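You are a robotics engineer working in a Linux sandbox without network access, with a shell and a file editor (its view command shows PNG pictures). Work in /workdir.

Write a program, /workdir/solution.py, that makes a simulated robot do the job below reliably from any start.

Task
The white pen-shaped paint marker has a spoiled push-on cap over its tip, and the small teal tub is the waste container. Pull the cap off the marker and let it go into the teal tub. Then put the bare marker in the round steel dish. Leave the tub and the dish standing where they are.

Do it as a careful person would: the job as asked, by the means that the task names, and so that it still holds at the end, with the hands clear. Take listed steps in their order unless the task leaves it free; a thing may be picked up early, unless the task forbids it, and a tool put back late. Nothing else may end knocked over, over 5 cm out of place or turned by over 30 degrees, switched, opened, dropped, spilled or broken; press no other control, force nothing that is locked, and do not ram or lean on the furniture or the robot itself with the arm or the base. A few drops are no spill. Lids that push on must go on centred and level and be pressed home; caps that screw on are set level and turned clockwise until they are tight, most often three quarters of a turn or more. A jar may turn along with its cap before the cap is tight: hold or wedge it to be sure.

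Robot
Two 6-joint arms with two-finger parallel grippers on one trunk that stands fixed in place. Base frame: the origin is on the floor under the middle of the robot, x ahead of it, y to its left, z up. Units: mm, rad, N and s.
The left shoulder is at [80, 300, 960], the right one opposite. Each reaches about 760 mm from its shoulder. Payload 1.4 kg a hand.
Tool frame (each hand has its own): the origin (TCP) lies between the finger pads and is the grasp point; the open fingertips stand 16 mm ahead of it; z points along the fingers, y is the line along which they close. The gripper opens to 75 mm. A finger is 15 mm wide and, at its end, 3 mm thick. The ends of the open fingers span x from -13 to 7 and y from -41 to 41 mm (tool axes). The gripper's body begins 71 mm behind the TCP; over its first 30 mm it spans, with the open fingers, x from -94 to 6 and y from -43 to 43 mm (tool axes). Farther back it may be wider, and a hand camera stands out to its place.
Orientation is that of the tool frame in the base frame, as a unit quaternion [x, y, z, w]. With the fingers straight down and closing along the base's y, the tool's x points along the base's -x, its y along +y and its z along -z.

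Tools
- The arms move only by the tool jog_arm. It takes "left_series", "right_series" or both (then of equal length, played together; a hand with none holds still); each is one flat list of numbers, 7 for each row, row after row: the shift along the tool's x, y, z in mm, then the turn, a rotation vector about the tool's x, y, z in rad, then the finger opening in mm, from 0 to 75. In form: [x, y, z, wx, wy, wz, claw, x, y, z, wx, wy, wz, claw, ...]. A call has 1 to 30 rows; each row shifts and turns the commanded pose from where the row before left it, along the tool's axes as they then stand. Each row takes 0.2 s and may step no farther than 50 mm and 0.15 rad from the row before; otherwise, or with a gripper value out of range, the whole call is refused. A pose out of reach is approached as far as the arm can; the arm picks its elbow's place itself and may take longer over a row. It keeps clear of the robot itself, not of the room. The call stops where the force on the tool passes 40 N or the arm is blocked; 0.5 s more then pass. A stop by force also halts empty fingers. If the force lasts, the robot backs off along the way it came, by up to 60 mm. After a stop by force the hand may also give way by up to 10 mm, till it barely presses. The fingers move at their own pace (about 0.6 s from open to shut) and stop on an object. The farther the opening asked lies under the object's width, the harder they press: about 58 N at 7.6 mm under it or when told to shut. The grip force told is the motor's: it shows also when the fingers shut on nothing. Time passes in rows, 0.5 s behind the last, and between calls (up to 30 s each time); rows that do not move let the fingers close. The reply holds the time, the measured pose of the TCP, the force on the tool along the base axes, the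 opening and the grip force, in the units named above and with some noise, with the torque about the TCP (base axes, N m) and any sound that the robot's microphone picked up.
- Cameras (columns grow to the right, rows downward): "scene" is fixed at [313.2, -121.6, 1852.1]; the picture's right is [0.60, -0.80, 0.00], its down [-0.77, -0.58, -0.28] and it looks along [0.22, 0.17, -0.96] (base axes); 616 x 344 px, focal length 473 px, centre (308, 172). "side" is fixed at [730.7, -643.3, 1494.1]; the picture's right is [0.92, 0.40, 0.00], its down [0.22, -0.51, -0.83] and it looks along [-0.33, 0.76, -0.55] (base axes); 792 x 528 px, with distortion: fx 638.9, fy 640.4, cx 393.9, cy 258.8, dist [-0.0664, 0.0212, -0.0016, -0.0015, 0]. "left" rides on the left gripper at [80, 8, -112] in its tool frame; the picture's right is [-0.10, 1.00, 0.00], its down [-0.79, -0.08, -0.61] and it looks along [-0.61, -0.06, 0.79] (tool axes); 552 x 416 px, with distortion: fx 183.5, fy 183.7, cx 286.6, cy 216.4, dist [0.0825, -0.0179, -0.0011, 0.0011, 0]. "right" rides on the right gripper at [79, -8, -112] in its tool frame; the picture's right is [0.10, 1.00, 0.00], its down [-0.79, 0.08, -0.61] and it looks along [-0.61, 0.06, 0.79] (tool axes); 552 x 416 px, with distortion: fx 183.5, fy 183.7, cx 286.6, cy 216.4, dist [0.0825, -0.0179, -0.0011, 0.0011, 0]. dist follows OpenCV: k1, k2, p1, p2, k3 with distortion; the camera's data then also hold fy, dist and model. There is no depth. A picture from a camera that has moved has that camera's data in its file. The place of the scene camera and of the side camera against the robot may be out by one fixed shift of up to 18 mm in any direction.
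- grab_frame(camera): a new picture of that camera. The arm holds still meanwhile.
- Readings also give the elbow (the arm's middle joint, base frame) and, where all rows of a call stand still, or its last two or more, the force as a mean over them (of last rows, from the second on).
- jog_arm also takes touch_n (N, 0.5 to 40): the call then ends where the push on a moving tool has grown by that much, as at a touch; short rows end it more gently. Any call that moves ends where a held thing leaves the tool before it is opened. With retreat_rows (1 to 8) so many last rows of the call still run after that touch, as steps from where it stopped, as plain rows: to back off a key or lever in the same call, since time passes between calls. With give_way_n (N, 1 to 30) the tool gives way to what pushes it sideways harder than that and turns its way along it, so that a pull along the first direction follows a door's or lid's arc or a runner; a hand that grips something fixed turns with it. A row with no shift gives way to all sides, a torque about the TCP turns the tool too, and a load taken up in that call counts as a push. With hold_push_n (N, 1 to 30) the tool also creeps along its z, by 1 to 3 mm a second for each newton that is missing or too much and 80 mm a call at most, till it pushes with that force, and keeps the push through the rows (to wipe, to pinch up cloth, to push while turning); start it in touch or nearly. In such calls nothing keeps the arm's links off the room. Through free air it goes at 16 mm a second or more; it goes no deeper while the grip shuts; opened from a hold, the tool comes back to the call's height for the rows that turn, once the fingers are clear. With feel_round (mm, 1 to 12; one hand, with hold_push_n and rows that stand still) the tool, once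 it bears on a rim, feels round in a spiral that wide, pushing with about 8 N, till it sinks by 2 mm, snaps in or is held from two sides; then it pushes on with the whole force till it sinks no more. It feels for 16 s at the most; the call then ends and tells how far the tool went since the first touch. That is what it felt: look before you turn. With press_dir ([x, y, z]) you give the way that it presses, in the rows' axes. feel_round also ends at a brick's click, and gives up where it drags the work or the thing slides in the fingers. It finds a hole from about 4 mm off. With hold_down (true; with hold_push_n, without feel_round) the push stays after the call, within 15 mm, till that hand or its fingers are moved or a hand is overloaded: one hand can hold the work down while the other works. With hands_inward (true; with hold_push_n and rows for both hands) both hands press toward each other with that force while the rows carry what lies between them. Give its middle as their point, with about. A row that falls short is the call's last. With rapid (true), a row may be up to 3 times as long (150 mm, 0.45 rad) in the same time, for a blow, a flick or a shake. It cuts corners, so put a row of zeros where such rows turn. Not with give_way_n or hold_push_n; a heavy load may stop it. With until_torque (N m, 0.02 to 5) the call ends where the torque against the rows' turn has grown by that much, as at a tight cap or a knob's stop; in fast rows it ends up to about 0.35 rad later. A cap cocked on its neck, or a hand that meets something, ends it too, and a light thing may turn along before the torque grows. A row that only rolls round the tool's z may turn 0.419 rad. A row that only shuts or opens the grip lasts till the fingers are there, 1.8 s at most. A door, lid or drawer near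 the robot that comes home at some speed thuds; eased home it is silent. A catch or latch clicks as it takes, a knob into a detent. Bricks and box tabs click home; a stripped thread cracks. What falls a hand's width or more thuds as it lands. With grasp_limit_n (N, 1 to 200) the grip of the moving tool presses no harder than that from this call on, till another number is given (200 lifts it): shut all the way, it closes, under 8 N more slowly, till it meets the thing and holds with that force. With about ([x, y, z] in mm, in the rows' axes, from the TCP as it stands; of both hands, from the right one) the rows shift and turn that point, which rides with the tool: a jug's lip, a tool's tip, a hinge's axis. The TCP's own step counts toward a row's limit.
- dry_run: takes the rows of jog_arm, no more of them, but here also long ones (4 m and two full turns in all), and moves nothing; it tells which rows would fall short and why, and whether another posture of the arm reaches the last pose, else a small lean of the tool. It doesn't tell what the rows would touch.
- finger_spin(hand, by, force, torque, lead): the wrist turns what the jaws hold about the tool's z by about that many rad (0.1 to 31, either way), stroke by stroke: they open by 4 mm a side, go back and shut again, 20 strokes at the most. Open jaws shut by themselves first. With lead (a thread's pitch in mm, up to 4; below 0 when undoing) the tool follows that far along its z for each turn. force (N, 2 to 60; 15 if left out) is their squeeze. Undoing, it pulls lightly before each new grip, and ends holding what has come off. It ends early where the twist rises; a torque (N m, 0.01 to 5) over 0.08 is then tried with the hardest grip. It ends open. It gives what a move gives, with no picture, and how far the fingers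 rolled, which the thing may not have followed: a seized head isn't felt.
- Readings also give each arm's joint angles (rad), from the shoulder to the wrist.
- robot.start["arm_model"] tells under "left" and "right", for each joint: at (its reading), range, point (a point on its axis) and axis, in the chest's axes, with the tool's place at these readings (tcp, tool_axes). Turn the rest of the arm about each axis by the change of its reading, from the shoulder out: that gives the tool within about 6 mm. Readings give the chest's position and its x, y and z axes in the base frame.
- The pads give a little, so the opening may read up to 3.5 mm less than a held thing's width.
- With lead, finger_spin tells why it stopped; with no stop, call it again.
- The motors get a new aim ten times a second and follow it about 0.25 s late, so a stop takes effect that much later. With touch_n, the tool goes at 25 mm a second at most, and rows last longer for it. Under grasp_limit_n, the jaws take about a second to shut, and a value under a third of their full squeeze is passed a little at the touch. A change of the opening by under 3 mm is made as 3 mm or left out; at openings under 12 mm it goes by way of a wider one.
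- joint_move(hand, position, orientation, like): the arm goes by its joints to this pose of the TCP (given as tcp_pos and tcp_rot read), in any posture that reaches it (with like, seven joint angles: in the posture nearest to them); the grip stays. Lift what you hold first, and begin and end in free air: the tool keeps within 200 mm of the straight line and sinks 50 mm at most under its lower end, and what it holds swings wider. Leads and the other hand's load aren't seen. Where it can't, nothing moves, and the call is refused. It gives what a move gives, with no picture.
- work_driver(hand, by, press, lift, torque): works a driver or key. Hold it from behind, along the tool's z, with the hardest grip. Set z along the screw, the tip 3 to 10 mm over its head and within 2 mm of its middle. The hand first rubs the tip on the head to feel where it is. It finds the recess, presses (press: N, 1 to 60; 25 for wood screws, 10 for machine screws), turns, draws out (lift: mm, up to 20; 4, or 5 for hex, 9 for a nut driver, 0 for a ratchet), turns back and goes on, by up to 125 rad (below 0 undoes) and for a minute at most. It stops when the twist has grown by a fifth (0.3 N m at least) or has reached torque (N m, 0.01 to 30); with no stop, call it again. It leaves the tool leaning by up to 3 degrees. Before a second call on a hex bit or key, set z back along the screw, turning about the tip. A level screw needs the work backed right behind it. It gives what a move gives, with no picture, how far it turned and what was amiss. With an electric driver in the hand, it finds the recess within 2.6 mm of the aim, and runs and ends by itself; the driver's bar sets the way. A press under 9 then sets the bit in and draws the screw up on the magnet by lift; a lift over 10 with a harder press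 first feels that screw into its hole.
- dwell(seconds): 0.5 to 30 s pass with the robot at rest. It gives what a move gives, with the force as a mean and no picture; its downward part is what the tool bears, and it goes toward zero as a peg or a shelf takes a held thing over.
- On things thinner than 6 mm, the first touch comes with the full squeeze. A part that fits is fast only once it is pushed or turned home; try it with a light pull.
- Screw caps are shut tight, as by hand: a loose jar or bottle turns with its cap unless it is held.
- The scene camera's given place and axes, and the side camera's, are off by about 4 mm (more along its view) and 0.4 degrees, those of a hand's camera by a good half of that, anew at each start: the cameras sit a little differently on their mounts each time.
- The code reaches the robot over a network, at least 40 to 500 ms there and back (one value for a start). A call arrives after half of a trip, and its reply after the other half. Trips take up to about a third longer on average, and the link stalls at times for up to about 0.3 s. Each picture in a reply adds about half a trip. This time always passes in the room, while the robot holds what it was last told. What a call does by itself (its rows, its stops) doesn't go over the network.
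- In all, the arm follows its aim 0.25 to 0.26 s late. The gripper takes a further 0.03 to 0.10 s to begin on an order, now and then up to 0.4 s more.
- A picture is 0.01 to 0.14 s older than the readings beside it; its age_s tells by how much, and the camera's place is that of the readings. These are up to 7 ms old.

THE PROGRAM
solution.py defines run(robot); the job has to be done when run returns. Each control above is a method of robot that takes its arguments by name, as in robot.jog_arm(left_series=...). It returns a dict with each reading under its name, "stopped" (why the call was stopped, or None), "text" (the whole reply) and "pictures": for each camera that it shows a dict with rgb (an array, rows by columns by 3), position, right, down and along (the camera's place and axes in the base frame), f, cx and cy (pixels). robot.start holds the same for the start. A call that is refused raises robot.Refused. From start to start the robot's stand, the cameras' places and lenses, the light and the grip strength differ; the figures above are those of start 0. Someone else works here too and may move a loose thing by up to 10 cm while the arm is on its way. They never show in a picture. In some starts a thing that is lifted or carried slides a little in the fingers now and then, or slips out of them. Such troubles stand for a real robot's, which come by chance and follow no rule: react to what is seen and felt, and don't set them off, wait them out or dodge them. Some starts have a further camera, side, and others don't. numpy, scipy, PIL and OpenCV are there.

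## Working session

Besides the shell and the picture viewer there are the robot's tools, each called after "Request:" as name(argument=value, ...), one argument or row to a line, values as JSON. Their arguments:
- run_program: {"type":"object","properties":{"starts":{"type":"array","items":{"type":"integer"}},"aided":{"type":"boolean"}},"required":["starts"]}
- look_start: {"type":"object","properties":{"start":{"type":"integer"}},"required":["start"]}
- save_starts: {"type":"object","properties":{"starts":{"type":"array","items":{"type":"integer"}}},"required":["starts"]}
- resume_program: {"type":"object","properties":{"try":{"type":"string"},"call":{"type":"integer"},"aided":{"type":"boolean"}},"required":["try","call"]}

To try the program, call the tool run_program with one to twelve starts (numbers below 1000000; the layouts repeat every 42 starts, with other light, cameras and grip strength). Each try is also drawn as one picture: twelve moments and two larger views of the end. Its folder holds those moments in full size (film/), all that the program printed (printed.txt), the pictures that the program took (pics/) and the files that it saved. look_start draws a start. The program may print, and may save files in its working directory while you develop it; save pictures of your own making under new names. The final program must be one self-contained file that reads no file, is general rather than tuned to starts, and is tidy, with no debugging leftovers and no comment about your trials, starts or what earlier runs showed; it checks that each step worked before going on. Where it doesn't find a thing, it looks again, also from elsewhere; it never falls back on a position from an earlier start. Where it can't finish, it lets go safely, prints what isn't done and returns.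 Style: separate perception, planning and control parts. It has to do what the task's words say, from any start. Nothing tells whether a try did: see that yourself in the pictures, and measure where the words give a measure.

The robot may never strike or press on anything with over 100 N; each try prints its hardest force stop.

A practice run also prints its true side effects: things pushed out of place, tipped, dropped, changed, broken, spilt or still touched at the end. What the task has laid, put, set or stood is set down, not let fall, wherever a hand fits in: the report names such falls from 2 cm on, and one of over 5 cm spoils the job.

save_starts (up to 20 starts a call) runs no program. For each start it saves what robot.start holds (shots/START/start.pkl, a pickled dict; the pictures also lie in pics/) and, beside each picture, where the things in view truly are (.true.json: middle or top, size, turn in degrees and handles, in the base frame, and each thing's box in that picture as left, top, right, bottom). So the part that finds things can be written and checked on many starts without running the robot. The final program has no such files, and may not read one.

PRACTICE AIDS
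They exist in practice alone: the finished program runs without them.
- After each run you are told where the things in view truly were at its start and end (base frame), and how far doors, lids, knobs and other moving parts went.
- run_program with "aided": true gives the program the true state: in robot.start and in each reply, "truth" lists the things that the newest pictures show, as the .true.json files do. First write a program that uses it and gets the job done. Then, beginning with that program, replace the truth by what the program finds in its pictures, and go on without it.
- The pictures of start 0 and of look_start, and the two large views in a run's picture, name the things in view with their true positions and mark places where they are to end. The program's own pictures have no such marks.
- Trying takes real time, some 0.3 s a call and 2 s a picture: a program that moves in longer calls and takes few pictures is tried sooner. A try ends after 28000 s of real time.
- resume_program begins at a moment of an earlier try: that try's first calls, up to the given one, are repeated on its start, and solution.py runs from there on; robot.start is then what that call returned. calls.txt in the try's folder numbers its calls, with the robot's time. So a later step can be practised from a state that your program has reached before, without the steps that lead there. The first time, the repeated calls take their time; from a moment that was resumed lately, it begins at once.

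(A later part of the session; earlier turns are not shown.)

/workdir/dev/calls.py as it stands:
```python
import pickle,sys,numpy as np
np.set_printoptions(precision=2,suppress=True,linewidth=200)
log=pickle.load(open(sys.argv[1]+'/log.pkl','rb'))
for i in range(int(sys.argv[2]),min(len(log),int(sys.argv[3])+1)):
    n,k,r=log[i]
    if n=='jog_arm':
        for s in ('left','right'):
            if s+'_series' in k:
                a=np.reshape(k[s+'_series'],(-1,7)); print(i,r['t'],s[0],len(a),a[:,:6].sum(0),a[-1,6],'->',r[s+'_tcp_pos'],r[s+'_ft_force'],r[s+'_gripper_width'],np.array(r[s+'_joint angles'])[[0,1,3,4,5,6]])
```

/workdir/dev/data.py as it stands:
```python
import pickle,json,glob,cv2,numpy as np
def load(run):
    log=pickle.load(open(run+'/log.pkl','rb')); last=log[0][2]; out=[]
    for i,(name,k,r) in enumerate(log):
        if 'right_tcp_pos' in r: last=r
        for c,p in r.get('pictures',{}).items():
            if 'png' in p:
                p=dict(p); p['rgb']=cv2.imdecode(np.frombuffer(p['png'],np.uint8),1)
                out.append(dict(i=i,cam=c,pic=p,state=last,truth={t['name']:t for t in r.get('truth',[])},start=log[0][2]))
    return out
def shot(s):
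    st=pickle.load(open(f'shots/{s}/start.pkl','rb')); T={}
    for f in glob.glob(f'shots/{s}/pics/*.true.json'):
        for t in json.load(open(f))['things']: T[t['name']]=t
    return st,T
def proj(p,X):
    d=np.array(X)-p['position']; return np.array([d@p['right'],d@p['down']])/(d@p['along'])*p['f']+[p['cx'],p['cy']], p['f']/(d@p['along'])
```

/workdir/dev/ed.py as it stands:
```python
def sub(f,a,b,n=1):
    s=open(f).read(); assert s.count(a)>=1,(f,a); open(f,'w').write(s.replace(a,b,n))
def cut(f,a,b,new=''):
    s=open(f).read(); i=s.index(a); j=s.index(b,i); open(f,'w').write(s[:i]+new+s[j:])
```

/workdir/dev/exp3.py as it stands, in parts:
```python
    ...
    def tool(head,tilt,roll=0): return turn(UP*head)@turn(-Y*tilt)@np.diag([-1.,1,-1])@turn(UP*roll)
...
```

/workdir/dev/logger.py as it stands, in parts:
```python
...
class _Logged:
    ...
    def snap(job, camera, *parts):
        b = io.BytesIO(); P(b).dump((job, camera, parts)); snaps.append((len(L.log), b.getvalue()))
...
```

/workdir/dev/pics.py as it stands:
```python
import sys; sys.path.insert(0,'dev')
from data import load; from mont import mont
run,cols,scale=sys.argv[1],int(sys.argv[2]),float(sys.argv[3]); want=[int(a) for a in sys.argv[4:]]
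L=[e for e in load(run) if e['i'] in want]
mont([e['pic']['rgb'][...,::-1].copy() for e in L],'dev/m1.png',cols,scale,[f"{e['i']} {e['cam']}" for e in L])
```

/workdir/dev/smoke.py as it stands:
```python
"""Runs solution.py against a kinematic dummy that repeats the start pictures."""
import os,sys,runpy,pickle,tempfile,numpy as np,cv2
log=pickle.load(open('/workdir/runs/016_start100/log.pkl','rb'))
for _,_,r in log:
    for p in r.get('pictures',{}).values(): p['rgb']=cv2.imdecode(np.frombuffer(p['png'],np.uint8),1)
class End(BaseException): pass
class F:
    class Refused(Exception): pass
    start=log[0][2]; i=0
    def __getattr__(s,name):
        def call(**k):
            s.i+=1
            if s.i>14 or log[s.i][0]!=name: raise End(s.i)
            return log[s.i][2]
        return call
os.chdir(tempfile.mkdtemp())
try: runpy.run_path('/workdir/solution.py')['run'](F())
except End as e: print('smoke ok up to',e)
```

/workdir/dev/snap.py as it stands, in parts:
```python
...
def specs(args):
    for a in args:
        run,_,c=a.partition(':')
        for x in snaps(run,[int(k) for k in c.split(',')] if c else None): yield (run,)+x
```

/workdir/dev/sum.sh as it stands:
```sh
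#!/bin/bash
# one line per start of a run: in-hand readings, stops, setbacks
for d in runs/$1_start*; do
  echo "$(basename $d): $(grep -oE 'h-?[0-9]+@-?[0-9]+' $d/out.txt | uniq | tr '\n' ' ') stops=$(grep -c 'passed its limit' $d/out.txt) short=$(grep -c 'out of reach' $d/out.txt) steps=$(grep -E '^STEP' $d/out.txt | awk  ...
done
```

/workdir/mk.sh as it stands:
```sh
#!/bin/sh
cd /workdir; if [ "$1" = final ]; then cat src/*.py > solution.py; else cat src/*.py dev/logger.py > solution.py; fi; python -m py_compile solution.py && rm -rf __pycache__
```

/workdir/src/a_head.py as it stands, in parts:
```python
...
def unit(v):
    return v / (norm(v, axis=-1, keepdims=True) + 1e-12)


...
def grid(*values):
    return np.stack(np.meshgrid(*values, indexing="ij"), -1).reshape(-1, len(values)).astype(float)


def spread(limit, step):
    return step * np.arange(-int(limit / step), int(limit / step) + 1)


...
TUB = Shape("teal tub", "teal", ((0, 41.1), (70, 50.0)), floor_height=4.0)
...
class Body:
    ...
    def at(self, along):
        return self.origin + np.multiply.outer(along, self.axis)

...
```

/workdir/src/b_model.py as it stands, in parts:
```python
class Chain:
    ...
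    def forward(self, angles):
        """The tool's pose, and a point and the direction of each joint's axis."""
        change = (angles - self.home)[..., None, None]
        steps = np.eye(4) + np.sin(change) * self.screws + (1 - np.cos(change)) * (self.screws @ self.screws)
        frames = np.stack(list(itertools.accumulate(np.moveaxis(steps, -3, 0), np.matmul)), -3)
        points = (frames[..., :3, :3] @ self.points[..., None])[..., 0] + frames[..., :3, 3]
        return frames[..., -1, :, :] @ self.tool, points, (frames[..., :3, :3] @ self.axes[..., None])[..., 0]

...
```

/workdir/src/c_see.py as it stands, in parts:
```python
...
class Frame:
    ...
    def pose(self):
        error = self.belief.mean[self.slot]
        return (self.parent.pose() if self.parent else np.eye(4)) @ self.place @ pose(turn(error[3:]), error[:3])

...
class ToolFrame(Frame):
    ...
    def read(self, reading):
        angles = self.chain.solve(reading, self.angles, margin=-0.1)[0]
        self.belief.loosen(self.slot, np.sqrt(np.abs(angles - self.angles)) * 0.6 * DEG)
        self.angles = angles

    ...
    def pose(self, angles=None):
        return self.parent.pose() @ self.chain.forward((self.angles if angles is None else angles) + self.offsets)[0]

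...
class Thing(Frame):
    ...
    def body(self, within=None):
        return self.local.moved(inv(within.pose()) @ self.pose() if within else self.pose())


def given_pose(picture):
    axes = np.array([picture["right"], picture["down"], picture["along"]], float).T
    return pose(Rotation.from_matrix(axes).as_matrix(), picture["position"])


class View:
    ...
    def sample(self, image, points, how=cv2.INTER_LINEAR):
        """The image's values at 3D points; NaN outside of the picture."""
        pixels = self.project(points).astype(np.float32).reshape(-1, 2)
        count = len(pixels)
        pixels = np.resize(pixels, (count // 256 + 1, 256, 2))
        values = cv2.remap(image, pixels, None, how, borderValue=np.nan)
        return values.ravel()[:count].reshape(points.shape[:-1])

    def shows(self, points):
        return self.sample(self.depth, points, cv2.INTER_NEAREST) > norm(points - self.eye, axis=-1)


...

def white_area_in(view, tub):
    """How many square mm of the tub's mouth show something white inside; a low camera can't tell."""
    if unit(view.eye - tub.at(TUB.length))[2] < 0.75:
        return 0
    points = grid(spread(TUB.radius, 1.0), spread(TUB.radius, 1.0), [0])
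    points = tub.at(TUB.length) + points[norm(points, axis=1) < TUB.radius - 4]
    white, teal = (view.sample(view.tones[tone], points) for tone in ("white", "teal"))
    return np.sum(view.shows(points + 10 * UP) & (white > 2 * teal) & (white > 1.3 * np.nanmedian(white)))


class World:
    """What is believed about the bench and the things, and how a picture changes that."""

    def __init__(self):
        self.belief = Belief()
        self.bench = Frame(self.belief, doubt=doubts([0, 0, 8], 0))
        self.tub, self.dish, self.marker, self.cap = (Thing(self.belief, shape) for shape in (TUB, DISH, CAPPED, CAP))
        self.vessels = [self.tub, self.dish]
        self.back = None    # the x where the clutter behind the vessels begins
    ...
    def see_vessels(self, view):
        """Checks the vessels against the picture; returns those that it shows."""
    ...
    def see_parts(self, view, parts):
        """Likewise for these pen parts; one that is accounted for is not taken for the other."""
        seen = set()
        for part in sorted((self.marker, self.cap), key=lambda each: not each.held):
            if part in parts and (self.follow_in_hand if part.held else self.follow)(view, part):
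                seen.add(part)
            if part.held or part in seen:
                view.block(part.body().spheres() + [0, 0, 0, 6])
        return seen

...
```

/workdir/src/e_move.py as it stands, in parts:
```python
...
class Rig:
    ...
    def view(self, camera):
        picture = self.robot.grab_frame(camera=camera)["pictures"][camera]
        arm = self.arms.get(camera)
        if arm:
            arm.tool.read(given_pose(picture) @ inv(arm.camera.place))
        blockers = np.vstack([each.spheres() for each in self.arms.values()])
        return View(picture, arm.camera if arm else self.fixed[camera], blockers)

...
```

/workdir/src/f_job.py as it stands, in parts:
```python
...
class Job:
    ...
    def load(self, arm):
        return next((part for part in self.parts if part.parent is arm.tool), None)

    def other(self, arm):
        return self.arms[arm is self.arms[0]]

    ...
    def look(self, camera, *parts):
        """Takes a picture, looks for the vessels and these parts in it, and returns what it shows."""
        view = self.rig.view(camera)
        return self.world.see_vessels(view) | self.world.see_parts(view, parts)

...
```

```bash
cd /workdir && cat > dev/o.sh <<'E'
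#!/bin/bash
# o.sh run pattern lines
sed -E 's/tub (1.00|0.9)[^,]*, //;s/dish 0.[789][^,]*, //' runs/$1/out.txt | grep -v "  grip .* [34][04]" | grep -A$3 -m1 -E "$2" | cut -c1-${4:-140}
E
chmod +x dev/o.sh; dev/o.sh 022_start119 injected 42; echo; dev/o.sh 022_start124 injected 12; echo;  dev/o.sh 022_start128 "STEP pick" 12
```

```text
Setback injected ('bin_cap', 'left', 2) 0
Setback: the left hand has no hold.
STEP recover call 49 t 101.1
  grip right 0 16.2 [ 612. -223.  963.]
PLAN Wait right 0.2 0.55 -0.44 1.67 -0.08 0.78 -0.01
  white area 0
 53 sc: dish 0.95/1.0/1
 54 si: tub 0.49/0.5/0!, dish 0.99/1.0/0
  white area 0
 55 le: tub 0.83/1.0/0, dish 0.84/1.0/1
  white area 0
 56 ri: tub 1.00/1.0/0
PLAN Wait right 0.2 1.26 -0.17 2.06 0.02 0.78 -0.05
  white area 0
 58 le: dish 0.95/1.0/1
PLAN Wait right 0.2 0.92 -0.26 3.12 -0.09 0.78 -0.02
  white area 0
 60 le: dish 0.96/1.0/1
PLAN Wait right 0.2 1.02 0.40 0.00 -0.04 0.79 0.07
 62 le: tub 0.00/0.0/0!, dish 1.00/0.4/0, cap* 0.65/0.8/0!
PLAN Wait right 0.2 0.45 0.31 2.05 0.09 0.78 -0.06
STEP lay_marker call 63 t 135.9
 64 ri: bare 0.96/0.8/3 [ 620. -223.  955.]e[-1. -1. -0.]h50@51
PLAN Lay right 1.3 0.55 0.03 0.00 -0.90 -0.43
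 68 sc: dish 0.93/0.6/1
 69 ri: dish 0.94/1.0/1
 71 sc: dish 0.93/0.6/1
 72 ri: dish 0.88/1.0/1
 74 sc: dish 0.94/0.6/1
 75 ri: tub 1.00/0.5/0
  white area 0
 80 ri: bare* 0.87/0.8/0, cap* 0.72/0.8/0! [608.  60. 922.]e[ 0. -0. -0.]
  white area 0
 82 sc: bare 0.26/1.0/0! [608.  60. 922.]e[ 0. -0. -0.]
  white area 0
 83 si: bare 0.54/0.9/1! [608.  60. 922.]e[ 0. -0. -0.]
  white area 0
 84 le: tub 0.85/1.0/1, cap* 0.73/1.0/2! [608.  60. 922.]e[ 0. -0. -0.]
  white area 0
 85 ri: dish 0.67/1.0/1, cap* 0.84/1.0/0 [608.  60. 922.]e[ 0. -0. -0.] [620.  72. 922.]e[-0. 52. -0.]
  white area 0
 87 le: bare 0.71/0.9/2, cap 0.00/0.0/0! [608.  60. 922.]e[-0. -1.  0.] [620.  73. 922.]e[-0. 52. -0.]
STEP pick call 88 t 182.7

Setback injected ('bin_cap', 'left', 1) 0
  TEXT 48 ['heard: thud']
Setback: the left hand has no hold.
STEP recover call 48 t 94.3
  grip right 0 16.1 [ 613. -219.  967.]
PLAN Wait right 0.2 0.50 -0.36 2.01 0.06 0.82 0.05
  white area 0
 52 sc: cap* 0.71/0.9/0!
  white area 800
 53 si: dish 0.99/1.0/0
 54 le: tub 0.73/1.0/0, dish 0.96/1.0/1
 55 ri: tub 0.99/1.0/1
PLAN Wait right 0.2 0.45 0.59 1.88 0.02 0.82 0.07

STEP pick call 8 t 9.5
PLAN Pick left 315.3 16 -0.52 0.34 0.48
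PLAN Pick right 1.7 48 0.04 -0.00 0.77
 10 sc: mk 0.85/0.8/0 [ 664. -249.  910.]e[-0.  0. -0.]
 11 ri: mk* 0.99/1.0/2 [ 665. -252.  910.]e[-0.  0. -0.]
 13 ri: dish 0.69/0.3/0, mk* 0.97/1.0/1 [ 665. -252.  909.]e[-0.  0. -0.]
 15 ri: mk* 1.00/1.0/2 [ 665. -252.  910.]e[-0.  0. -0.]
 17 ri: mk* 1.00/1.0/1 [ 666. -252.  909.]e[-1.  0. -0.]
  grip right 0 16.5 [ 656. -256.  916.]
 22 ri: mk 0.20/0.8/4!, mk* 0.23/0.9/0!, mk 0.20/0.8/4! [ 637. -256.  964.]e[ 3.  4. 53.]h45@51
STEP uncap call 22 t 33.7
PLAN Meet left 8.5 585 -73 1006 1.42 0.01 -1.61 0.85 -0.37
  TEXT 23 ['stopped in row 1 (right hand): the held thing left the tool; the commanded pose is now the']
```

```bash
cd /workdir && python dev/pics.py runs/022_start124 2 0.8 52 53 && cp dev/m1.png dev/m2.png && python dev/pics.py runs/022_start119 2 0.9 53 58
```

```text
(no output)
```

View /workdir/dev/m2.png

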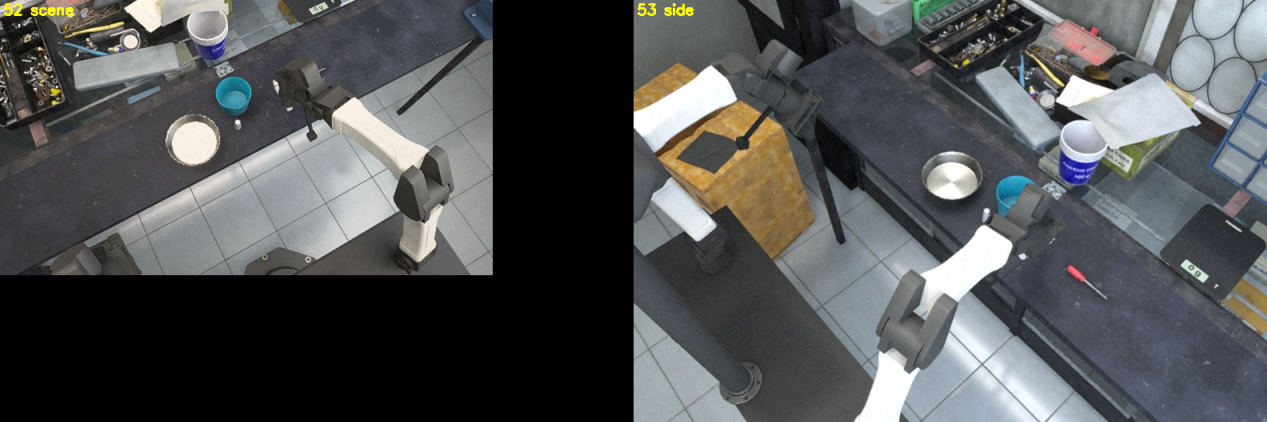

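View /workdir/dev/m1.png

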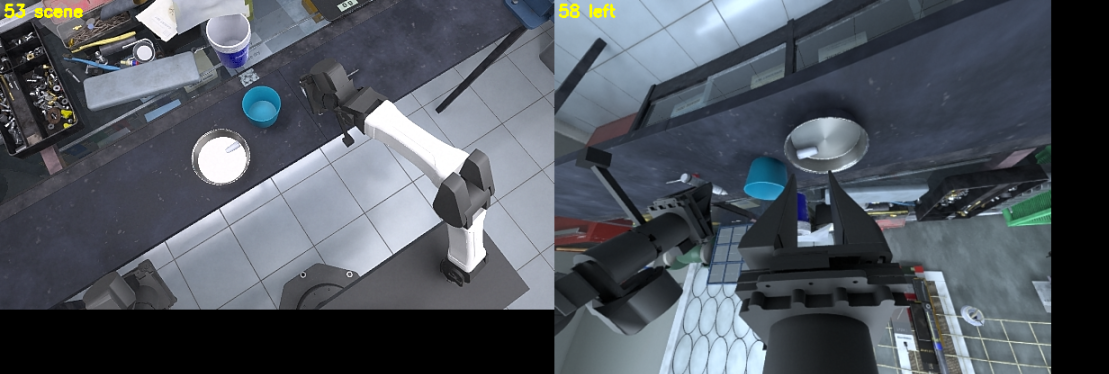

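```bash
cd /workdir && python - <<'E'
exec(open('dev/ed.py').read())
f='src/c_see.py'
cut(f,'def white_area_in(','class World:','''def white_area_in(view, tub):
    """How many square mm of the tub's mouth show something white; it takes a free view from above."""
    mouth, points = tub.at(TUB.length), grid(spread(TUB.radius, 1.0), spread(TUB.radius, 1.0), [0])
    points = points[norm(points, axis=1) < TUB.radius - 4]
    if unit(view.eye - mouth)[2] < 0.75 or not view.shows(mouth + 1.5 * points + 15 * unit(view.eye - mouth)).all():
        return 0
    white, teal = (view.sample(view.tones[tone], mouth + points) for tone in ("white", "teal"))
    return np.sum((white > 2 * teal) & (white > 1.3 * np.median(white)))


''')
sub(f,'            if part.held or part in seen:\n','            if part.parent:\n')
sub(f,'''"""Likewise for these pen parts; one that is accounted for is not taken for the other."""''','''"""Likewise for these pen parts; one whose place is known is not taken for the other."""''')
E
cat > dev/t1.py <<'E'
exec(open('dev/snap.py').read())
import glob
for r in sorted(glob.glob('runs/02[012]_start*')):
    out=[]
    for run,i,job,cam,parts,p,T in specs([r[5:]]):
        if job.cap in parts and not job.cap.held and cam in job.rig.fixed and len(out)<2:
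            v=job.rig.view(cam); job.world.see_vessels(v); out.append('%s %d'%(cam[:2],white_area_in(v,job.world.tub.body())))
    print(r[14:],*out,end=' | ')
E
python dev/t1.py; ./mk.sh; python dev/smoke.py
```

```text
100010 sc 575 | 1001 sc 423 | 2002 sc 744 | 3003 sc 632 | 4004 sc 586 | 500011 sc 529 | 5005 sc 673 | 60006 sc 630 | 70007 sc 653 | 80008 sc 484 | 900012 sc 366 | 90009 sc 589 | 118 sc 382 | 119 | 120 sc 692 | 121 sc 415 | 122 sc 430 | 123 sc 489 | 124 sc 527 | 125 sc 328 | 126 sc 541 | 127 sc 776 | 128 sc 740 | 129 sc 492 | 119 sc 0 si 0 | 120 sc 653 | 121 sc 370 | 122 sc 473 | 123 sc 437 | 124 sc 0 si 0 | 126 sc 0 si 0 | 127 sc 0 si 0 | 128 sc 748 | 129 sc 0 si 0 | 
smoke ok up to 15
```

Request:
run_program(
  starts=[130,131,132,133,134,135,136,137,138,139,140,141],
)

```text
start 130: the program ran to its end; ended at 152 s after 85 calls; force stops 0; side effects: none; picture: runs/023_start130/film.png
truly, at the start (base frame, mm): paint marker middle [665.0, -203.0, 909.0], turned -88.0 degrees; steel parts dish middle [610.0, 60.0, 921.0], turned -90.0 degrees; red screwdriver middle [640.0, -350.0, 906.0], turned -90.0 degrees; marker cap middle [717.0, -201.0, 909.0], turned -88.0 degrees; teal wash tub middle [670.0, -100.0, 935.0], turned -90.0 degrees
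truly, at the end (base frame, mm): paint marker middle [611.0, 61.0, 923.0], turned -56.0 degrees; steel parts dish middle [610.0, 60.0, 921.0], turned -90.0 degrees; red screwdriver middle [640.0, -350.0, 906.0], turned -90.0 degrees; teal wash tub middle [670.0, -100.0, 935.0], turned -90.0 degrees; marker cap middle [669.0, -100.0, 924.0], turned -21.0 degrees
truly, parts that move: counting scale tare button slides from 0 (shut) to 2 (open) mm: -0 at the start, -0 to -0 on the way, -0 at the end
Done: the cap is in the tub and the marker in the dish.

start 131: the program ran to its end; ended at 157 s after 92 calls; force stops 0; side effects: none; picture: runs/023_start131/film.png
truly, at the start (base frame, mm): paint marker middle [615.0, -153.0, 909.0], turned -88.0 degrees; steel parts dish middle [560.0, 110.0, 921.0], turned -90.0 degrees; red screwdriver middle [590.0, -300.0, 906.0], turned -90.0 degrees; marker cap middle [667.0, -151.0, 909.0], turned -88.0 degrees; teal wash tub middle [620.0, -50.0, 935.0], turned -90.0 degrees; counting scale tare button middle [784.0, -505.0, 919.0], slid to -0.0 (shut 0.0, open 2.0)
truly, at the end (base frame, mm): paint marker middle [561.0, 114.0, 923.0], turned -49.0 degrees; steel parts dish middle [560.0, 110.0, 921.0], turned -90.0 degrees; red screwdriver middle [590.0, -300.0, 906.0], turned -90.0 degrees; teal wash tub middle [620.0, -50.0, 935.0], turned -90.0 degrees; marker cap middle [622.0, -47.0, 924.0], turned -18.0 degrees
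truly, parts that move: counting scale tare button slides from 0 (shut) to 2 (open) mm: -0 at the start, -0 to -0 on the way, -0 at the end
Done: the cap is in the tub and the marker in the dish.

start 132: the program ran to its end; ended at 159 s after 81 calls; force stops 0; side effects: none; picture: runs/023_start132/film.png
truly, at the start (base frame, mm): paint marker middle [665.0, -153.0, 909.0], turned -88.0 degrees; steel parts dish middle [610.0, 110.0, 921.0], turned -90.0 degrees; red screwdriver middle [640.0, -300.0, 906.0], turned -90.0 degrees; marker cap middle [717.0, -151.0, 909.0], turned -88.0 degrees; teal wash tub middle [670.0, -50.0, 935.0], turned -90.0 degrees
truly, at the end (base frame, mm): paint marker middle [613.0, 110.0, 923.0], turned -51.0 degrees; steel parts dish middle [610.0, 110.0, 921.0], turned -90.0 degrees; red screwdriver middle [640.0, -300.0, 906.0], turned -90.0 degrees; teal wash tub middle [670.0, -50.0, 935.0], turned -90.0 degrees; marker cap middle [683.0, -57.0, 913.0], turned -126.0 degrees
truly, parts that move: counting scale tare button slides from 0 (shut) to 2 (open) mm: -0 at the start, -0 to -0 on the way, -0 at the end
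Done: the cap is in the tub and the marker in the dish.

start 133: the program ran to its end; ended at 170 s after 86 calls; force stops 0; side effects: none; picture: runs/023_start133/film.png
truly, at the start (base frame, mm): paint marker middle [665.0, -253.0, 909.0], turned -88.0 degrees; steel parts dish middle [610.0, 10.0, 921.0], turned -90.0 degrees; red screwdriver middle [640.0, -400.0, 906.0], turned -90.0 degrees; teal wash tub middle [670.0, -150.0, 935.0], turned -90.0 degrees; marker cap middle [717.0, -251.0, 909.0], turned -88.0 degrees
truly, at the end (base frame, mm): paint marker middle [611.0, 13.0, 923.0], turned -64.0 degrees; steel parts dish middle [610.0, 10.0, 921.0], turned -90.0 degrees; red screwdriver middle [640.0, -400.0, 906.0], turned -90.0 degrees; marker cap middle [648.0, -163.0, 925.0], turned 83.0 degrees; teal wash tub middle [670.0, -150.0, 935.0], turned -90.0 degrees
truly, parts that move: counting scale tare button slides from 0 (shut) to 2 (open) mm: -0 at the start, -0 to -0 on the way, -0 at the end
Done: the cap is in the tub and the marker in the dish.

start 134: the program ran to its end; ended at 167 s after 88 calls; force stops 0; side effects: none; picture: runs/023_start134/film.png
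truly, at the start (base frame, mm): paint marker middle [715.0, -203.0, 909.0], turned -88.0 degrees; steel parts dish middle [660.0, 60.0, 921.0], turned -90.0 degrees; red screwdriver middle [690.0, -350.0, 906.0], turned -90.0 degrees; teal wash tub middle [720.0, -100.0, 935.0], turned -90.0 degrees; marker cap middle [767.0, -201.0, 909.0], turned -88.0 degrees
truly, at the end (base frame, mm): paint marker middle [662.0, 63.0, 923.0], turned -66.0 degrees; steel parts dish middle [660.0, 60.0, 921.0], turned -90.0 degrees; red screwdriver middle [690.0, -350.0, 906.0], turned -90.0 degrees; marker cap middle [692.0, -103.0, 926.0], turned -108.0 degrees; teal wash tub middle [720.0, -100.0, 935.0], turned -90.0 degrees
truly, parts that move: counting scale tare button slides from 0 (shut) to 2 (open) mm: -0 at the start, -0 to -0 on the way, -0 at the end
Done: the cap is in the tub and the marker in the dish.

start 135: the program ran to its end; ended at 144 s after 88 calls; force stops 0; side effects: none; picture: runs/023_start135/film.png
truly, at the start (base frame, mm): paint marker middle [665.0, -203.0, 909.0], turned -88.0 degrees; steel parts dish middle [610.0, 60.0, 921.0], turned -90.0 degrees; red screwdriver middle [640.0, -350.0, 906.0], turned -90.0 degrees; marker cap middle [717.0, -201.0, 909.0], turned -88.0 degrees; teal wash tub middle [670.0, -100.0, 935.0], turned -90.0 degrees
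truly, at the end (base frame, mm): paint marker middle [610.0, 56.0, 923.0], turned -53.0 degrees; steel parts dish middle [610.0, 60.0, 921.0], turned -90.0 degrees; red screwdriver middle [640.0, -350.0, 906.0], turned -90.0 degrees; teal wash tub middle [670.0, -100.0, 935.0], turned -90.0 degrees; marker cap middle [673.0, -102.0, 924.0], turned -14.0 degrees
truly, parts that move: counting scale tare button slides from 0 (shut) to 2 (open) mm: -0 at the start, -0 to -0 on the way, -0 at the end
Done: the cap is in the tub and the marker in the dish.

start 136: the program ran to its end; ended at 169 s after 93 calls; force stops 0; side effects: none; picture: runs/023_start136/film.png
truly, at the start (base frame, mm): paint marker middle [615.0, -153.0, 909.0], turned -88.0 degrees; steel parts dish middle [560.0, 110.0, 921.0], turned -90.0 degrees; red screwdriver middle [590.0, -300.0, 906.0], turned -90.0 degrees; marker cap middle [667.0, -151.0, 909.0], turned -88.0 degrees; teal wash tub middle [620.0, -50.0, 935.0], turned -90.0 degrees; counting scale tare button middle [784.0, -505.0, 919.0], slid to -0.0 (shut 0.0, open 2.0)
truly, at the end (base frame, mm): paint marker middle [556.0, 116.0, 923.0], turned -56.0 degrees; steel parts dish middle [560.0, 110.0, 921.0], turned -90.0 degrees; red screwdriver middle [590.0, -300.0, 906.0], turned -90.0 degrees; teal wash tub middle [620.0, -50.0, 935.0], turned -90.0 degrees; marker cap middle [643.0, -58.0, 926.0], turned 22.0 degrees
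truly, parts that move: counting scale tare button slides from 0 (shut) to 2 (open) mm: -0 at the start, -0 to -0 on the way, -0 at the end
Done: the cap is in the tub and the marker in the dish.

start 137: the program ran to its end; ended at 163 s after 96 calls; force stops 0; side effects: none; picture: runs/023_start137/film.png
truly, at the start (base frame, mm): paint marker middle [665.0, -153.0, 909.0], turned -88.0 degrees; steel parts dish middle [610.0, 110.0, 921.0], turned -90.0 degrees; red screwdriver middle [640.0, -300.0, 906.0], turned -90.0 degrees; marker cap middle [717.0, -151.0, 909.0], turned -88.0 degrees; teal wash tub middle [670.0, -50.0, 935.0], turned -90.0 degrees
truly, at the end (base frame, mm): paint marker middle [612.0, 115.0, 923.0], turned -40.0 degrees; steel parts dish middle [610.0, 110.0, 921.0], turned -90.0 degrees; red screwdriver middle [640.0, -300.0, 906.0], turned -90.0 degrees; teal wash tub middle [670.0, -50.0, 935.0], turned -90.0 degrees; marker cap middle [685.0, -57.0, 913.0], turned 68.0 degrees
truly, parts that move: counting scale tare button slides from 0 (shut) to 2 (open) mm: -0 at the start, -0 to -0 on the way, -0 at the end
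Done: the cap is in the tub and the marker in the dish.

start 138: the program ran to its end; ended at 163 s after 86 calls; force stops 1, the hardest at 40 N; side effects: none; picture: runs/023_start138/film.png
truly, at the start (base frame, mm): paint marker middle [665.0, -253.0, 909.0], turned -88.0 degrees; steel parts dish middle [610.0, 10.0, 921.0], turned -90.0 degrees; red screwdriver middle [640.0, -400.0, 906.0], turned -90.0 degrees; teal wash tub middle [670.0, -150.0, 935.0], turned -90.0 degrees; marker cap middle [717.0, -251.0, 909.0], turned -88.0 degrees
truly, at the end (base frame, mm): paint marker middle [610.0, 10.0, 923.0], turned -61.0 degrees; steel parts dish middle [610.0, 10.0, 921.0], turned -90.0 degrees; red screwdriver middle [640.0, -400.0, 906.0], turned -90.0 degrees; teal wash tub middle [670.0, -150.0, 935.0], turned -90.0 degrees; marker cap middle [668.0, -145.0, 913.0], turned -43.0 degrees
truly, parts that move: counting scale tare button slides from 0 (shut) to 2 (open) mm: -0 at the start, -0 to -0 on the way, -0 at the end
Done: the cap is in the tub and the marker in the dish.

start 139: the program ran to its end; ended at 188 s after 109 calls; force stops 0; side effects: none; picture: runs/023_start139/film.png
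truly, at the start (base frame, mm): paint marker middle [715.0, -203.0, 909.0], turned -88.0 degrees; steel parts dish middle [660.0, 60.0, 921.0], turned -90.0 degrees; red screwdriver middle [690.0, -350.0, 906.0], turned -90.0 degrees; teal wash tub middle [720.0, -100.0, 935.0], turned -90.0 degrees; marker cap middle [767.0, -201.0, 909.0], turned -88.0 degrees
truly, at the end (base frame, mm): paint marker middle [664.0, 58.0, 923.0], turned -53.0 degrees; steel parts dish middle [660.0, 60.0, 921.0], turned -90.0 degrees; red screwdriver middle [690.0, -350.0, 906.0], turned -90.0 degrees; marker cap middle [703.0, -120.0, 926.0], turned -78.0 degrees; teal wash tub middle [720.0, -100.0, 935.0], turned -90.0 degrees
truly, parts that move: counting scale tare button slides from 0 (shut) to 2 (open) mm: -0 at the start, -0 to -0 on the way, -0 at the end
Setback: the right camera does not show the capped marker. | Done: the cap is in the tub and the marker in the dish.

start 140: the program ran to its end; ended at 143 s after 83 calls; force stops 0; side effects: none; picture: runs/023_start140/film.png
truly, at the start (base frame, mm): paint marker middle [665.0, -203.0, 909.0], turned -88.0 degrees; steel parts dish middle [610.0, 60.0, 921.0], turned -90.0 degrees; red screwdriver middle [640.0, -350.0, 906.0], turned -90.0 degrees; marker cap middle [717.0, -201.0, 909.0], turned -88.0 degrees; teal wash tub middle [670.0, -100.0, 935.0], turned -90.0 degrees
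truly, at the end (base frame, mm): paint marker middle [613.0, 61.0, 923.0], turned -34.0 degrees; steel parts dish middle [610.0, 60.0, 921.0], turned -90.0 degrees; red screwdriver middle [640.0, -350.0, 906.0], turned -90.0 degrees; marker cap middle [656.0, -92.0, 913.0], turned 58.0 degrees; teal wash tub middle [670.0, -100.0, 935.0], turned -90.0 degrees
truly, parts that move: counting scale tare button slides from 0 (shut) to 2 (open) mm: -0 at the start, -0 to -0 on the way, -0 at the end
Done: the cap is in the tub and the marker in the dish.

start 141: the program ran to its end; ended at 166 s after 108 calls; force stops 0; side effects: none; picture: runs/023_start141/film.png
truly, at the start (base frame, mm): paint marker middle [615.0, -153.0, 909.0], turned -88.0 degrees; steel parts dish middle [560.0, 110.0, 921.0], turned -90.0 degrees; red screwdriver middle [590.0, -300.0, 906.0], turned -90.0 degrees; marker cap middle [667.0, -151.0, 909.0], turned -88.0 degrees; teal wash tub middle [620.0, -50.0, 935.0], turned -90.0 degrees; counting scale tare button middle [784.0, -505.0, 919.0], slid to -0.0 (shut 0.0, open 2.0)
truly, at the end (base frame, mm): paint marker middle [559.0, 112.0, 923.0], turned -66.0 degrees; steel parts dish middle [560.0, 110.0, 921.0], turned -90.0 degrees; red screwdriver middle [590.0, -300.0, 906.0], turned -90.0 degrees; teal wash tub middle [620.0, -50.0, 935.0], turned -90.0 degrees; marker cap middle [607.0, -41.0, 913.0], turned 61.0 degrees
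truly, parts that move: counting scale tare button slides from 0 (shut) to 2 (open) mm: -0 at the start, -0 to -0 on the way, -0 at the end
Setback: the right hand has no hold. | Done: the cap is in the tub and the marker in the dish.
```

```bash
cd /workdir && dev/sum.sh 023 | cut -c5-; dev/o.sh 023_start139 "STEP pick" 20;echo; grep -B6 -A3 "no hold" runs/023_start141/out.txt | cut -c1-140; echo; grep -B5 -A6 "passed its limit" runs/023_start138/out.txt | cut -c1-160
```

```text
start130: h46@52 h47@54 h46@51 h45@52 h46@51 h47@53  stops=0 short=0 steps=rpublpp
start131: h45@52 h45@53 h44@52 h46@53  stops=0 short=0 steps=rpublpp
start132: h46@52 h47@53 h46@51 h45@51 h44@52 h47@54  stops=0 short=0 steps=rpublpp
start133: h45@53 h46@54 h45@52 h46@53 h47@54  stops=0 short=0 steps=rpublpp
start134: h47@27 h47@28 h46@26 h45@27 h46@27 h47@28  stops=0 short=0 steps=rpublpp
start135: h46@52 h46@51 h45@48 h45@47 h46@48  stops=0 short=0 steps=rpublpp
start136: h45@53 h46@54 h44@53 h44@52 h44@54  stops=0 short=0 steps=rpublpp
start137: h44@54 h44@55 h43@53 h41@54  stops=0 short=0 steps=rpublpp
start138: h43@53 h44@53 h44@49 h43@49 h44@51  stops=1 short=0 steps=rpublpp
start139: h49@33 h49@34 h48@32 h49@34  stops=0 short=0 steps=rprpublpp
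start140: h43@55 h44@56 h42@53 h42@54 h43@55  stops=0 short=0 steps=rpublpp
start141: h46@57 h44@57 h45@56 h44@56 h46@58  stops=0 short=0 steps=rprpublpp
STEP pick call 8 t 9.4
PLAN Pick left 320.5 16 -0.52 0.36 0.43
PLAN Pick right 3.6 40 0.01 -0.01 0.80
 10 sc: mk 0.83/0.5/0 [ 706. -204.  909.]
 11 ri: dish 0.51/0.4/2!, mk* 0.85/1.0/5 [ 712. -203.  912.]
 13 ri: tub 0.11/1.0/0!, tub 0.31/1.0/2!, dish 0.38/0.3/8!, mk* 0.28/1.0/0! [ 712. -203.  912.]
 17 ri: tub 0.10/0.9/1!, tub 0.25/0.9/0!, mk* 0.20/1.0/0! [ 712. -203.  912.]
Setback: the right camera does not show the capped marker.
STEP recover call 17 t 29.0
 22 sc: mk 0.91/1.0/0 [ 712. -203.  912.]
 23 si: mk* 0.92/1.0/1 [ 711. -203.  912.]
 24 le: tub 0.85/1.0/0, dish 0.91/1.0/1 [ 711. -203.  912.]
 25 ri: tub 0.87/0.6/1, dish 0.65/1.0/0 [ 711. -204.  912.]
STEP pick call 25 t 39.6
PLAN Pick left 327.3 16 -0.51 0.45 0.44
PLAN Pick right 4.2 29 0.01 0.02 0.82
 27 sc: mk 0.80/0.7/0 [ 711. -203.  912.]
 28 ri: dish 0.66/0.5/1, mk* 0.90/1.0/2 [ 716. -203.  912.]
 30 ri: dish 0.59/0.4/0, mk* 0.99/1.0/2 [ 717. -203.  911.]
 32 ri: mk* 0.99/1.0/1 [ 719. -202.  910.]
 35 ri: tub 0.93/0.8/7 [ 720. -202.  908.]

 11 ri: tub 1.00/1.0/2, dish 0.81/0.4/0, mk* 0.92/1.0/2 [ 619. -155.  909.]
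 13 ri: tub 0.99/1.0/15, dish 0.65/0.3/0, mk* 0.95/1.0/7 [ 620. -152.  908.]
 15 ri: tub 1.00/1.0/0, mk* 0.99/1.0/3 [ 621. -152.  908.]
 18 ri: tub 1.00/0.8/1, mk* 1.00/1.0/2 [ 621. -153.  908.]
  grip right 0 16.6 [ 611. -156.  913.]
  TEXT 23 ['stopped in row 7 (right hand): the held thing left the tool; the commanded pose is now the']
Setback: the right hand has no hold.
STEP recover call 23 t 31.7
  grip left 44.0 44.0 [ 390.  316. 1056.]
  grip right 30.0 30.0 [ 589. -159.  955.]

 63 ri: tub 1.00/1.0/1
PLAN Wait right 0.2 0.64 0.95 2.35 0.05 0.75 0.07
STEP lay_marker call 63 t 124.3
 64 ri: tub 1.00/1.0/0, bare 0.98/0.7/1 [ 627. -281.  958.]h44@51
PLAN Lay right 0.1 0.52 -0.00 0.01 -0.58 -0.82
  TEXT 66 ['stopped in row 16 (right hand): the force on the tool passed its limit at 40 N (the readin']
 68 sc: tub 1.00/0.5/0, dish 0.89/0.5/1
 69 ri: tub 1.00/0.7/7, dish 0.97/1.0/9
 71 sc: tub 1.00/0.8/0, dish 0.95/0.5/0
 72 ri: tub 1.00/0.5/2, dish 0.94/1.0/4
 74 sc: tub 1.00/0.9/0, dish 0.83/0.5/1
 75 ri: tub 1.00/0.5/1, dish 0.77/1.0/2
```

```bash
cd /workdir && python dev/calls.py runs/023_start138 64 67; python - <<'E'
import pickle,numpy as np
np.set_printoptions(precision=2,suppress=True,linewidth=200)
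log=pickle.load(open('runs/023_start138/log.pkl','rb'))
print([l for l in log[66][2]['text'].splitlines() if l.startswith(('stopped','right_el','right_wr','right_mean'))], log[66][2]['left_tcp_pos'])
a=np.reshape(log[66][1]['right_series'],(-1,7)); print(np.linalg.norm(a[:,:3],axis=1).round(0), np.linalg.norm(a[:,3:6],axis=1))
E
python dev/calls.py runs/023_start139 9 17;  python dev/pics.py runs/023_start139 3 0.75 11 13 17
```

```text
65 132.4 r 11 [ -53.91  -10.03 -112.32   -0.      0.     -0.01] 0.0 -> [583.9, -276.0, 1097.5] [0.4, 0.1, -2.4] 16.4 [0.08 0.41 1.09 0.74 1.7  0.09]
66 136.7 r 18 [-33.07 270.96  -3.33  -0.47  -0.04  -0.3 ] 0.0 -> [545.8, -19.8, 1083.9] [-1.4, -0.7, -4.4] 16.4 [0.53 0.74 0.54 1.05 1.6  0.06]
67 139.0 r 7 [-27.44   9.5   20.34  -0.02  -0.14  -0.01] 0.0 -> [572.7, 3.8, 1099.4] [6.5, 4.3, 3.7] 16.4 [0.54 0.74 0.59 0.84 1.61 0.05]
['right_wrist_torque: [-0.03, 0.04, -0.08]', 'right_elbow: [231.8, -200.0, 1154.1]', 'stopped in row 16 (right hand): the force on the tool passed its limit at 40 N (the readings are from after the stop); the commanded pose is now the measured one'] [396.2, 319.5, 1067.0]
[ 3.  9. 14. 19. 23. 26. 28. 29. 28. 26. 23. 19. 14.  9.  3.  0.  0.  0.] [0.01 0.02 0.03 0.04 0.05 0.05 0.06 0.06 0.06 0.05 0.05 0.04 0.03 0.02 0.01 0.   0.   0.  ]
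9 20.4 r 21 [-191.4   111.34  179.37   -0.01   -0.24   -0.03] 44.301815612458626 -> [644.3, -203.0, 1013.2] [7.8, 0.9, -0.7] 44.2 [0.19 0.99 0.33 1.08 1.69 0.1 ]
12 24.0 r 8 [30.69 -2.71 57.5   0.01  0.05 -0.02] 44.301815612458626 -> [656.5, -203.2, 958.7] [-12.1, -1.8, -3.4] 44.2 [0.19 0.97 0.59 0.87 1.69 0.09]
14 26.8 r 4 [14.35 -0.6  36.39  0.   -0.   -0.  ] 44.301815612458626 -> [672.5, -203.1, 933.3] [-2.8, 1.0, 1.0] 44.2 [0.18 1.04 0.57 0.81 1.69 0.09]
15 27.9 r 2 [ 8.57 -0.5   5.8  -0.    0.01 -0.  ] 44.301815612458626 -> [668.4, -204.4, 913.4] [-11.4, -2.4, -2.6] 44.2 [0.18 1.03 0.67 0.75 1.68 0.09]
16 29.0 r 2 [-7.76  0.07 -6.46 -0.   -0.01  0.01] 44.301815612458626 -> [672.5, -203.8, 923.7] [3.0, 0.5, 0.5] 44.2 [0.18 1.03 0.62 0.77 1.68 0.09]
```

View /workdir/dev/m1.png

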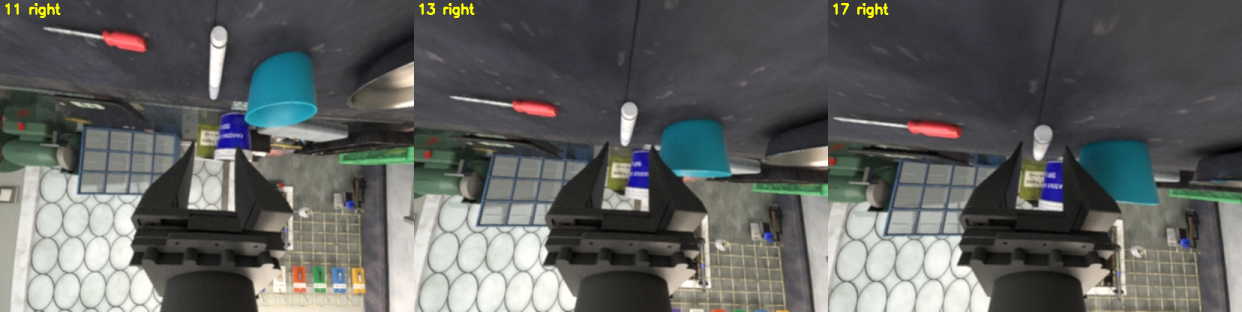

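```bash
cd /workdir && cat > dev/t1.py <<'E'
exec(open('dev/snap.py').read())
np.set_printoptions(precision=2,suppress=True,linewidth=200)
for run,i,job,cam,parts,p,T in specs(['023_start139:8,10,11,13,17,28,30,32,35']):
    arm=job.rig.arms['right']; b=job.world.belief
    seen=job.look(cam,*parts)
    rd=given_pose(p)@inv(arm.camera.place)
    print(i,cam,'ang',arm.tool.angles,'off',np.degrees(arm.tool.offsets).round(1),'sd',np.degrees(np.sqrt(np.diag(b.cov)[arm.tool.slot])).round(1),'pose',arm.pose()[:3,3].round(),'fk-read',(arm.chain.forward(arm.tool.angles)[0]-rd)[:3,3].round(1) if cam=='right' else '', 'top %.0f'%job.world.top,job.world.tub.body().origin.round())
E
python dev/t1.py
```

```text
8 right ang [-0.05 -0.08  1.63  1.07  1.55 -0.04] off [-0.8 -2.5 -0.5  0.6 -0.9  0.3] sd [1.3 1.5 1.7 1.5 1.2 1.4] pose [ 376. -316. 1072.] fk-read [-0.  0. -0.] top 899 [ 712. -102.  899.]
10 scene ang [0.19 0.99 0.35 1.07 1.69 0.1 ] off [-0.7 -2.5 -0.5  0.6 -0.9  0.4] sd [1.3 1.7 1.8 1.5 1.2 1.4] pose [ 640. -208. 1039.] fk-read  top 900 [ 711. -101.  900.]
11 right ang [0.19 1.01 0.3  1.1  1.69 0.1 ] off [-0.5 -3.4 -0.7 -1.  -0.8  1.2] sd [0.5 1.  1.7 1.2 0.5 0.5] pose [ 643. -204. 1053.] fk-read [-0. -0. -0.] top 903 [ 717. -101.  903.]
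13 right ang [0.19 0.98 0.58 0.88 1.69 0.09] off [-0.5 -3.4 -0.7 -1.  -0.8  1.2] sd [0.5 1.  1.7 1.2 0.5 0.5] pose [ 660. -204. 1001.] fk-read [-0. -0. -0.] top 903 [ 717. -101.  903.]
17 right ang [0.18 1.04 0.61 0.78 1.68 0.09] off [-0.5 -3.4 -0.7 -1.  -0.8  1.2] sd [0.5 1.  1.8 1.3 0.5 0.5] pose [ 678. -204.  965.] fk-read [-0. -0. -0.] top 903 [ 717. -101.  903.]
28 right ang [0.18 0.83 0.59 0.96 1.66 0.06] off [-0.6 -1.8  0.9 -1.1 -1.   0.8] sd [0.4 0.8 1.6 1.2 0.4 0.4] pose [ 632. -212. 1044.] fk-read [-0. -0. -0.] top 903 [ 721. -100.  903.]
30 right ang [0.18 0.85 0.7  0.79 1.67 0.07] off [-0.6 -1.9  1.4 -1.8 -1.1  0.7] sd [0.4 0.8 1.4 1.  0.4 0.3] pose [ 655. -207. 1008.] fk-read [-0. -0. -0.] top 902 [ 722. -100.  902.]
32 right ang [0.18 0.92 0.77 0.69 1.67 0.07] off [-0.6 -1.7  1.9 -2.5 -1.1  0.7] sd [0.4 0.8 1.3 0.9 0.4 0.3] pose [ 668. -204.  961.] fk-read [-0. -0. -0.] top 901 [724. -99. 901.]
35 right ang [0.18 1.   0.75 0.63 1.67 0.07] off [-0.4 -1.4  2.1 -2.9 -1.   0.7] sd [0.4 0.8 1.3 0.9 0.4 0.3] pose [ 682. -201.  925.] fk-read [-0. -0.  0.] top 899 [725. -99. 899.]
```

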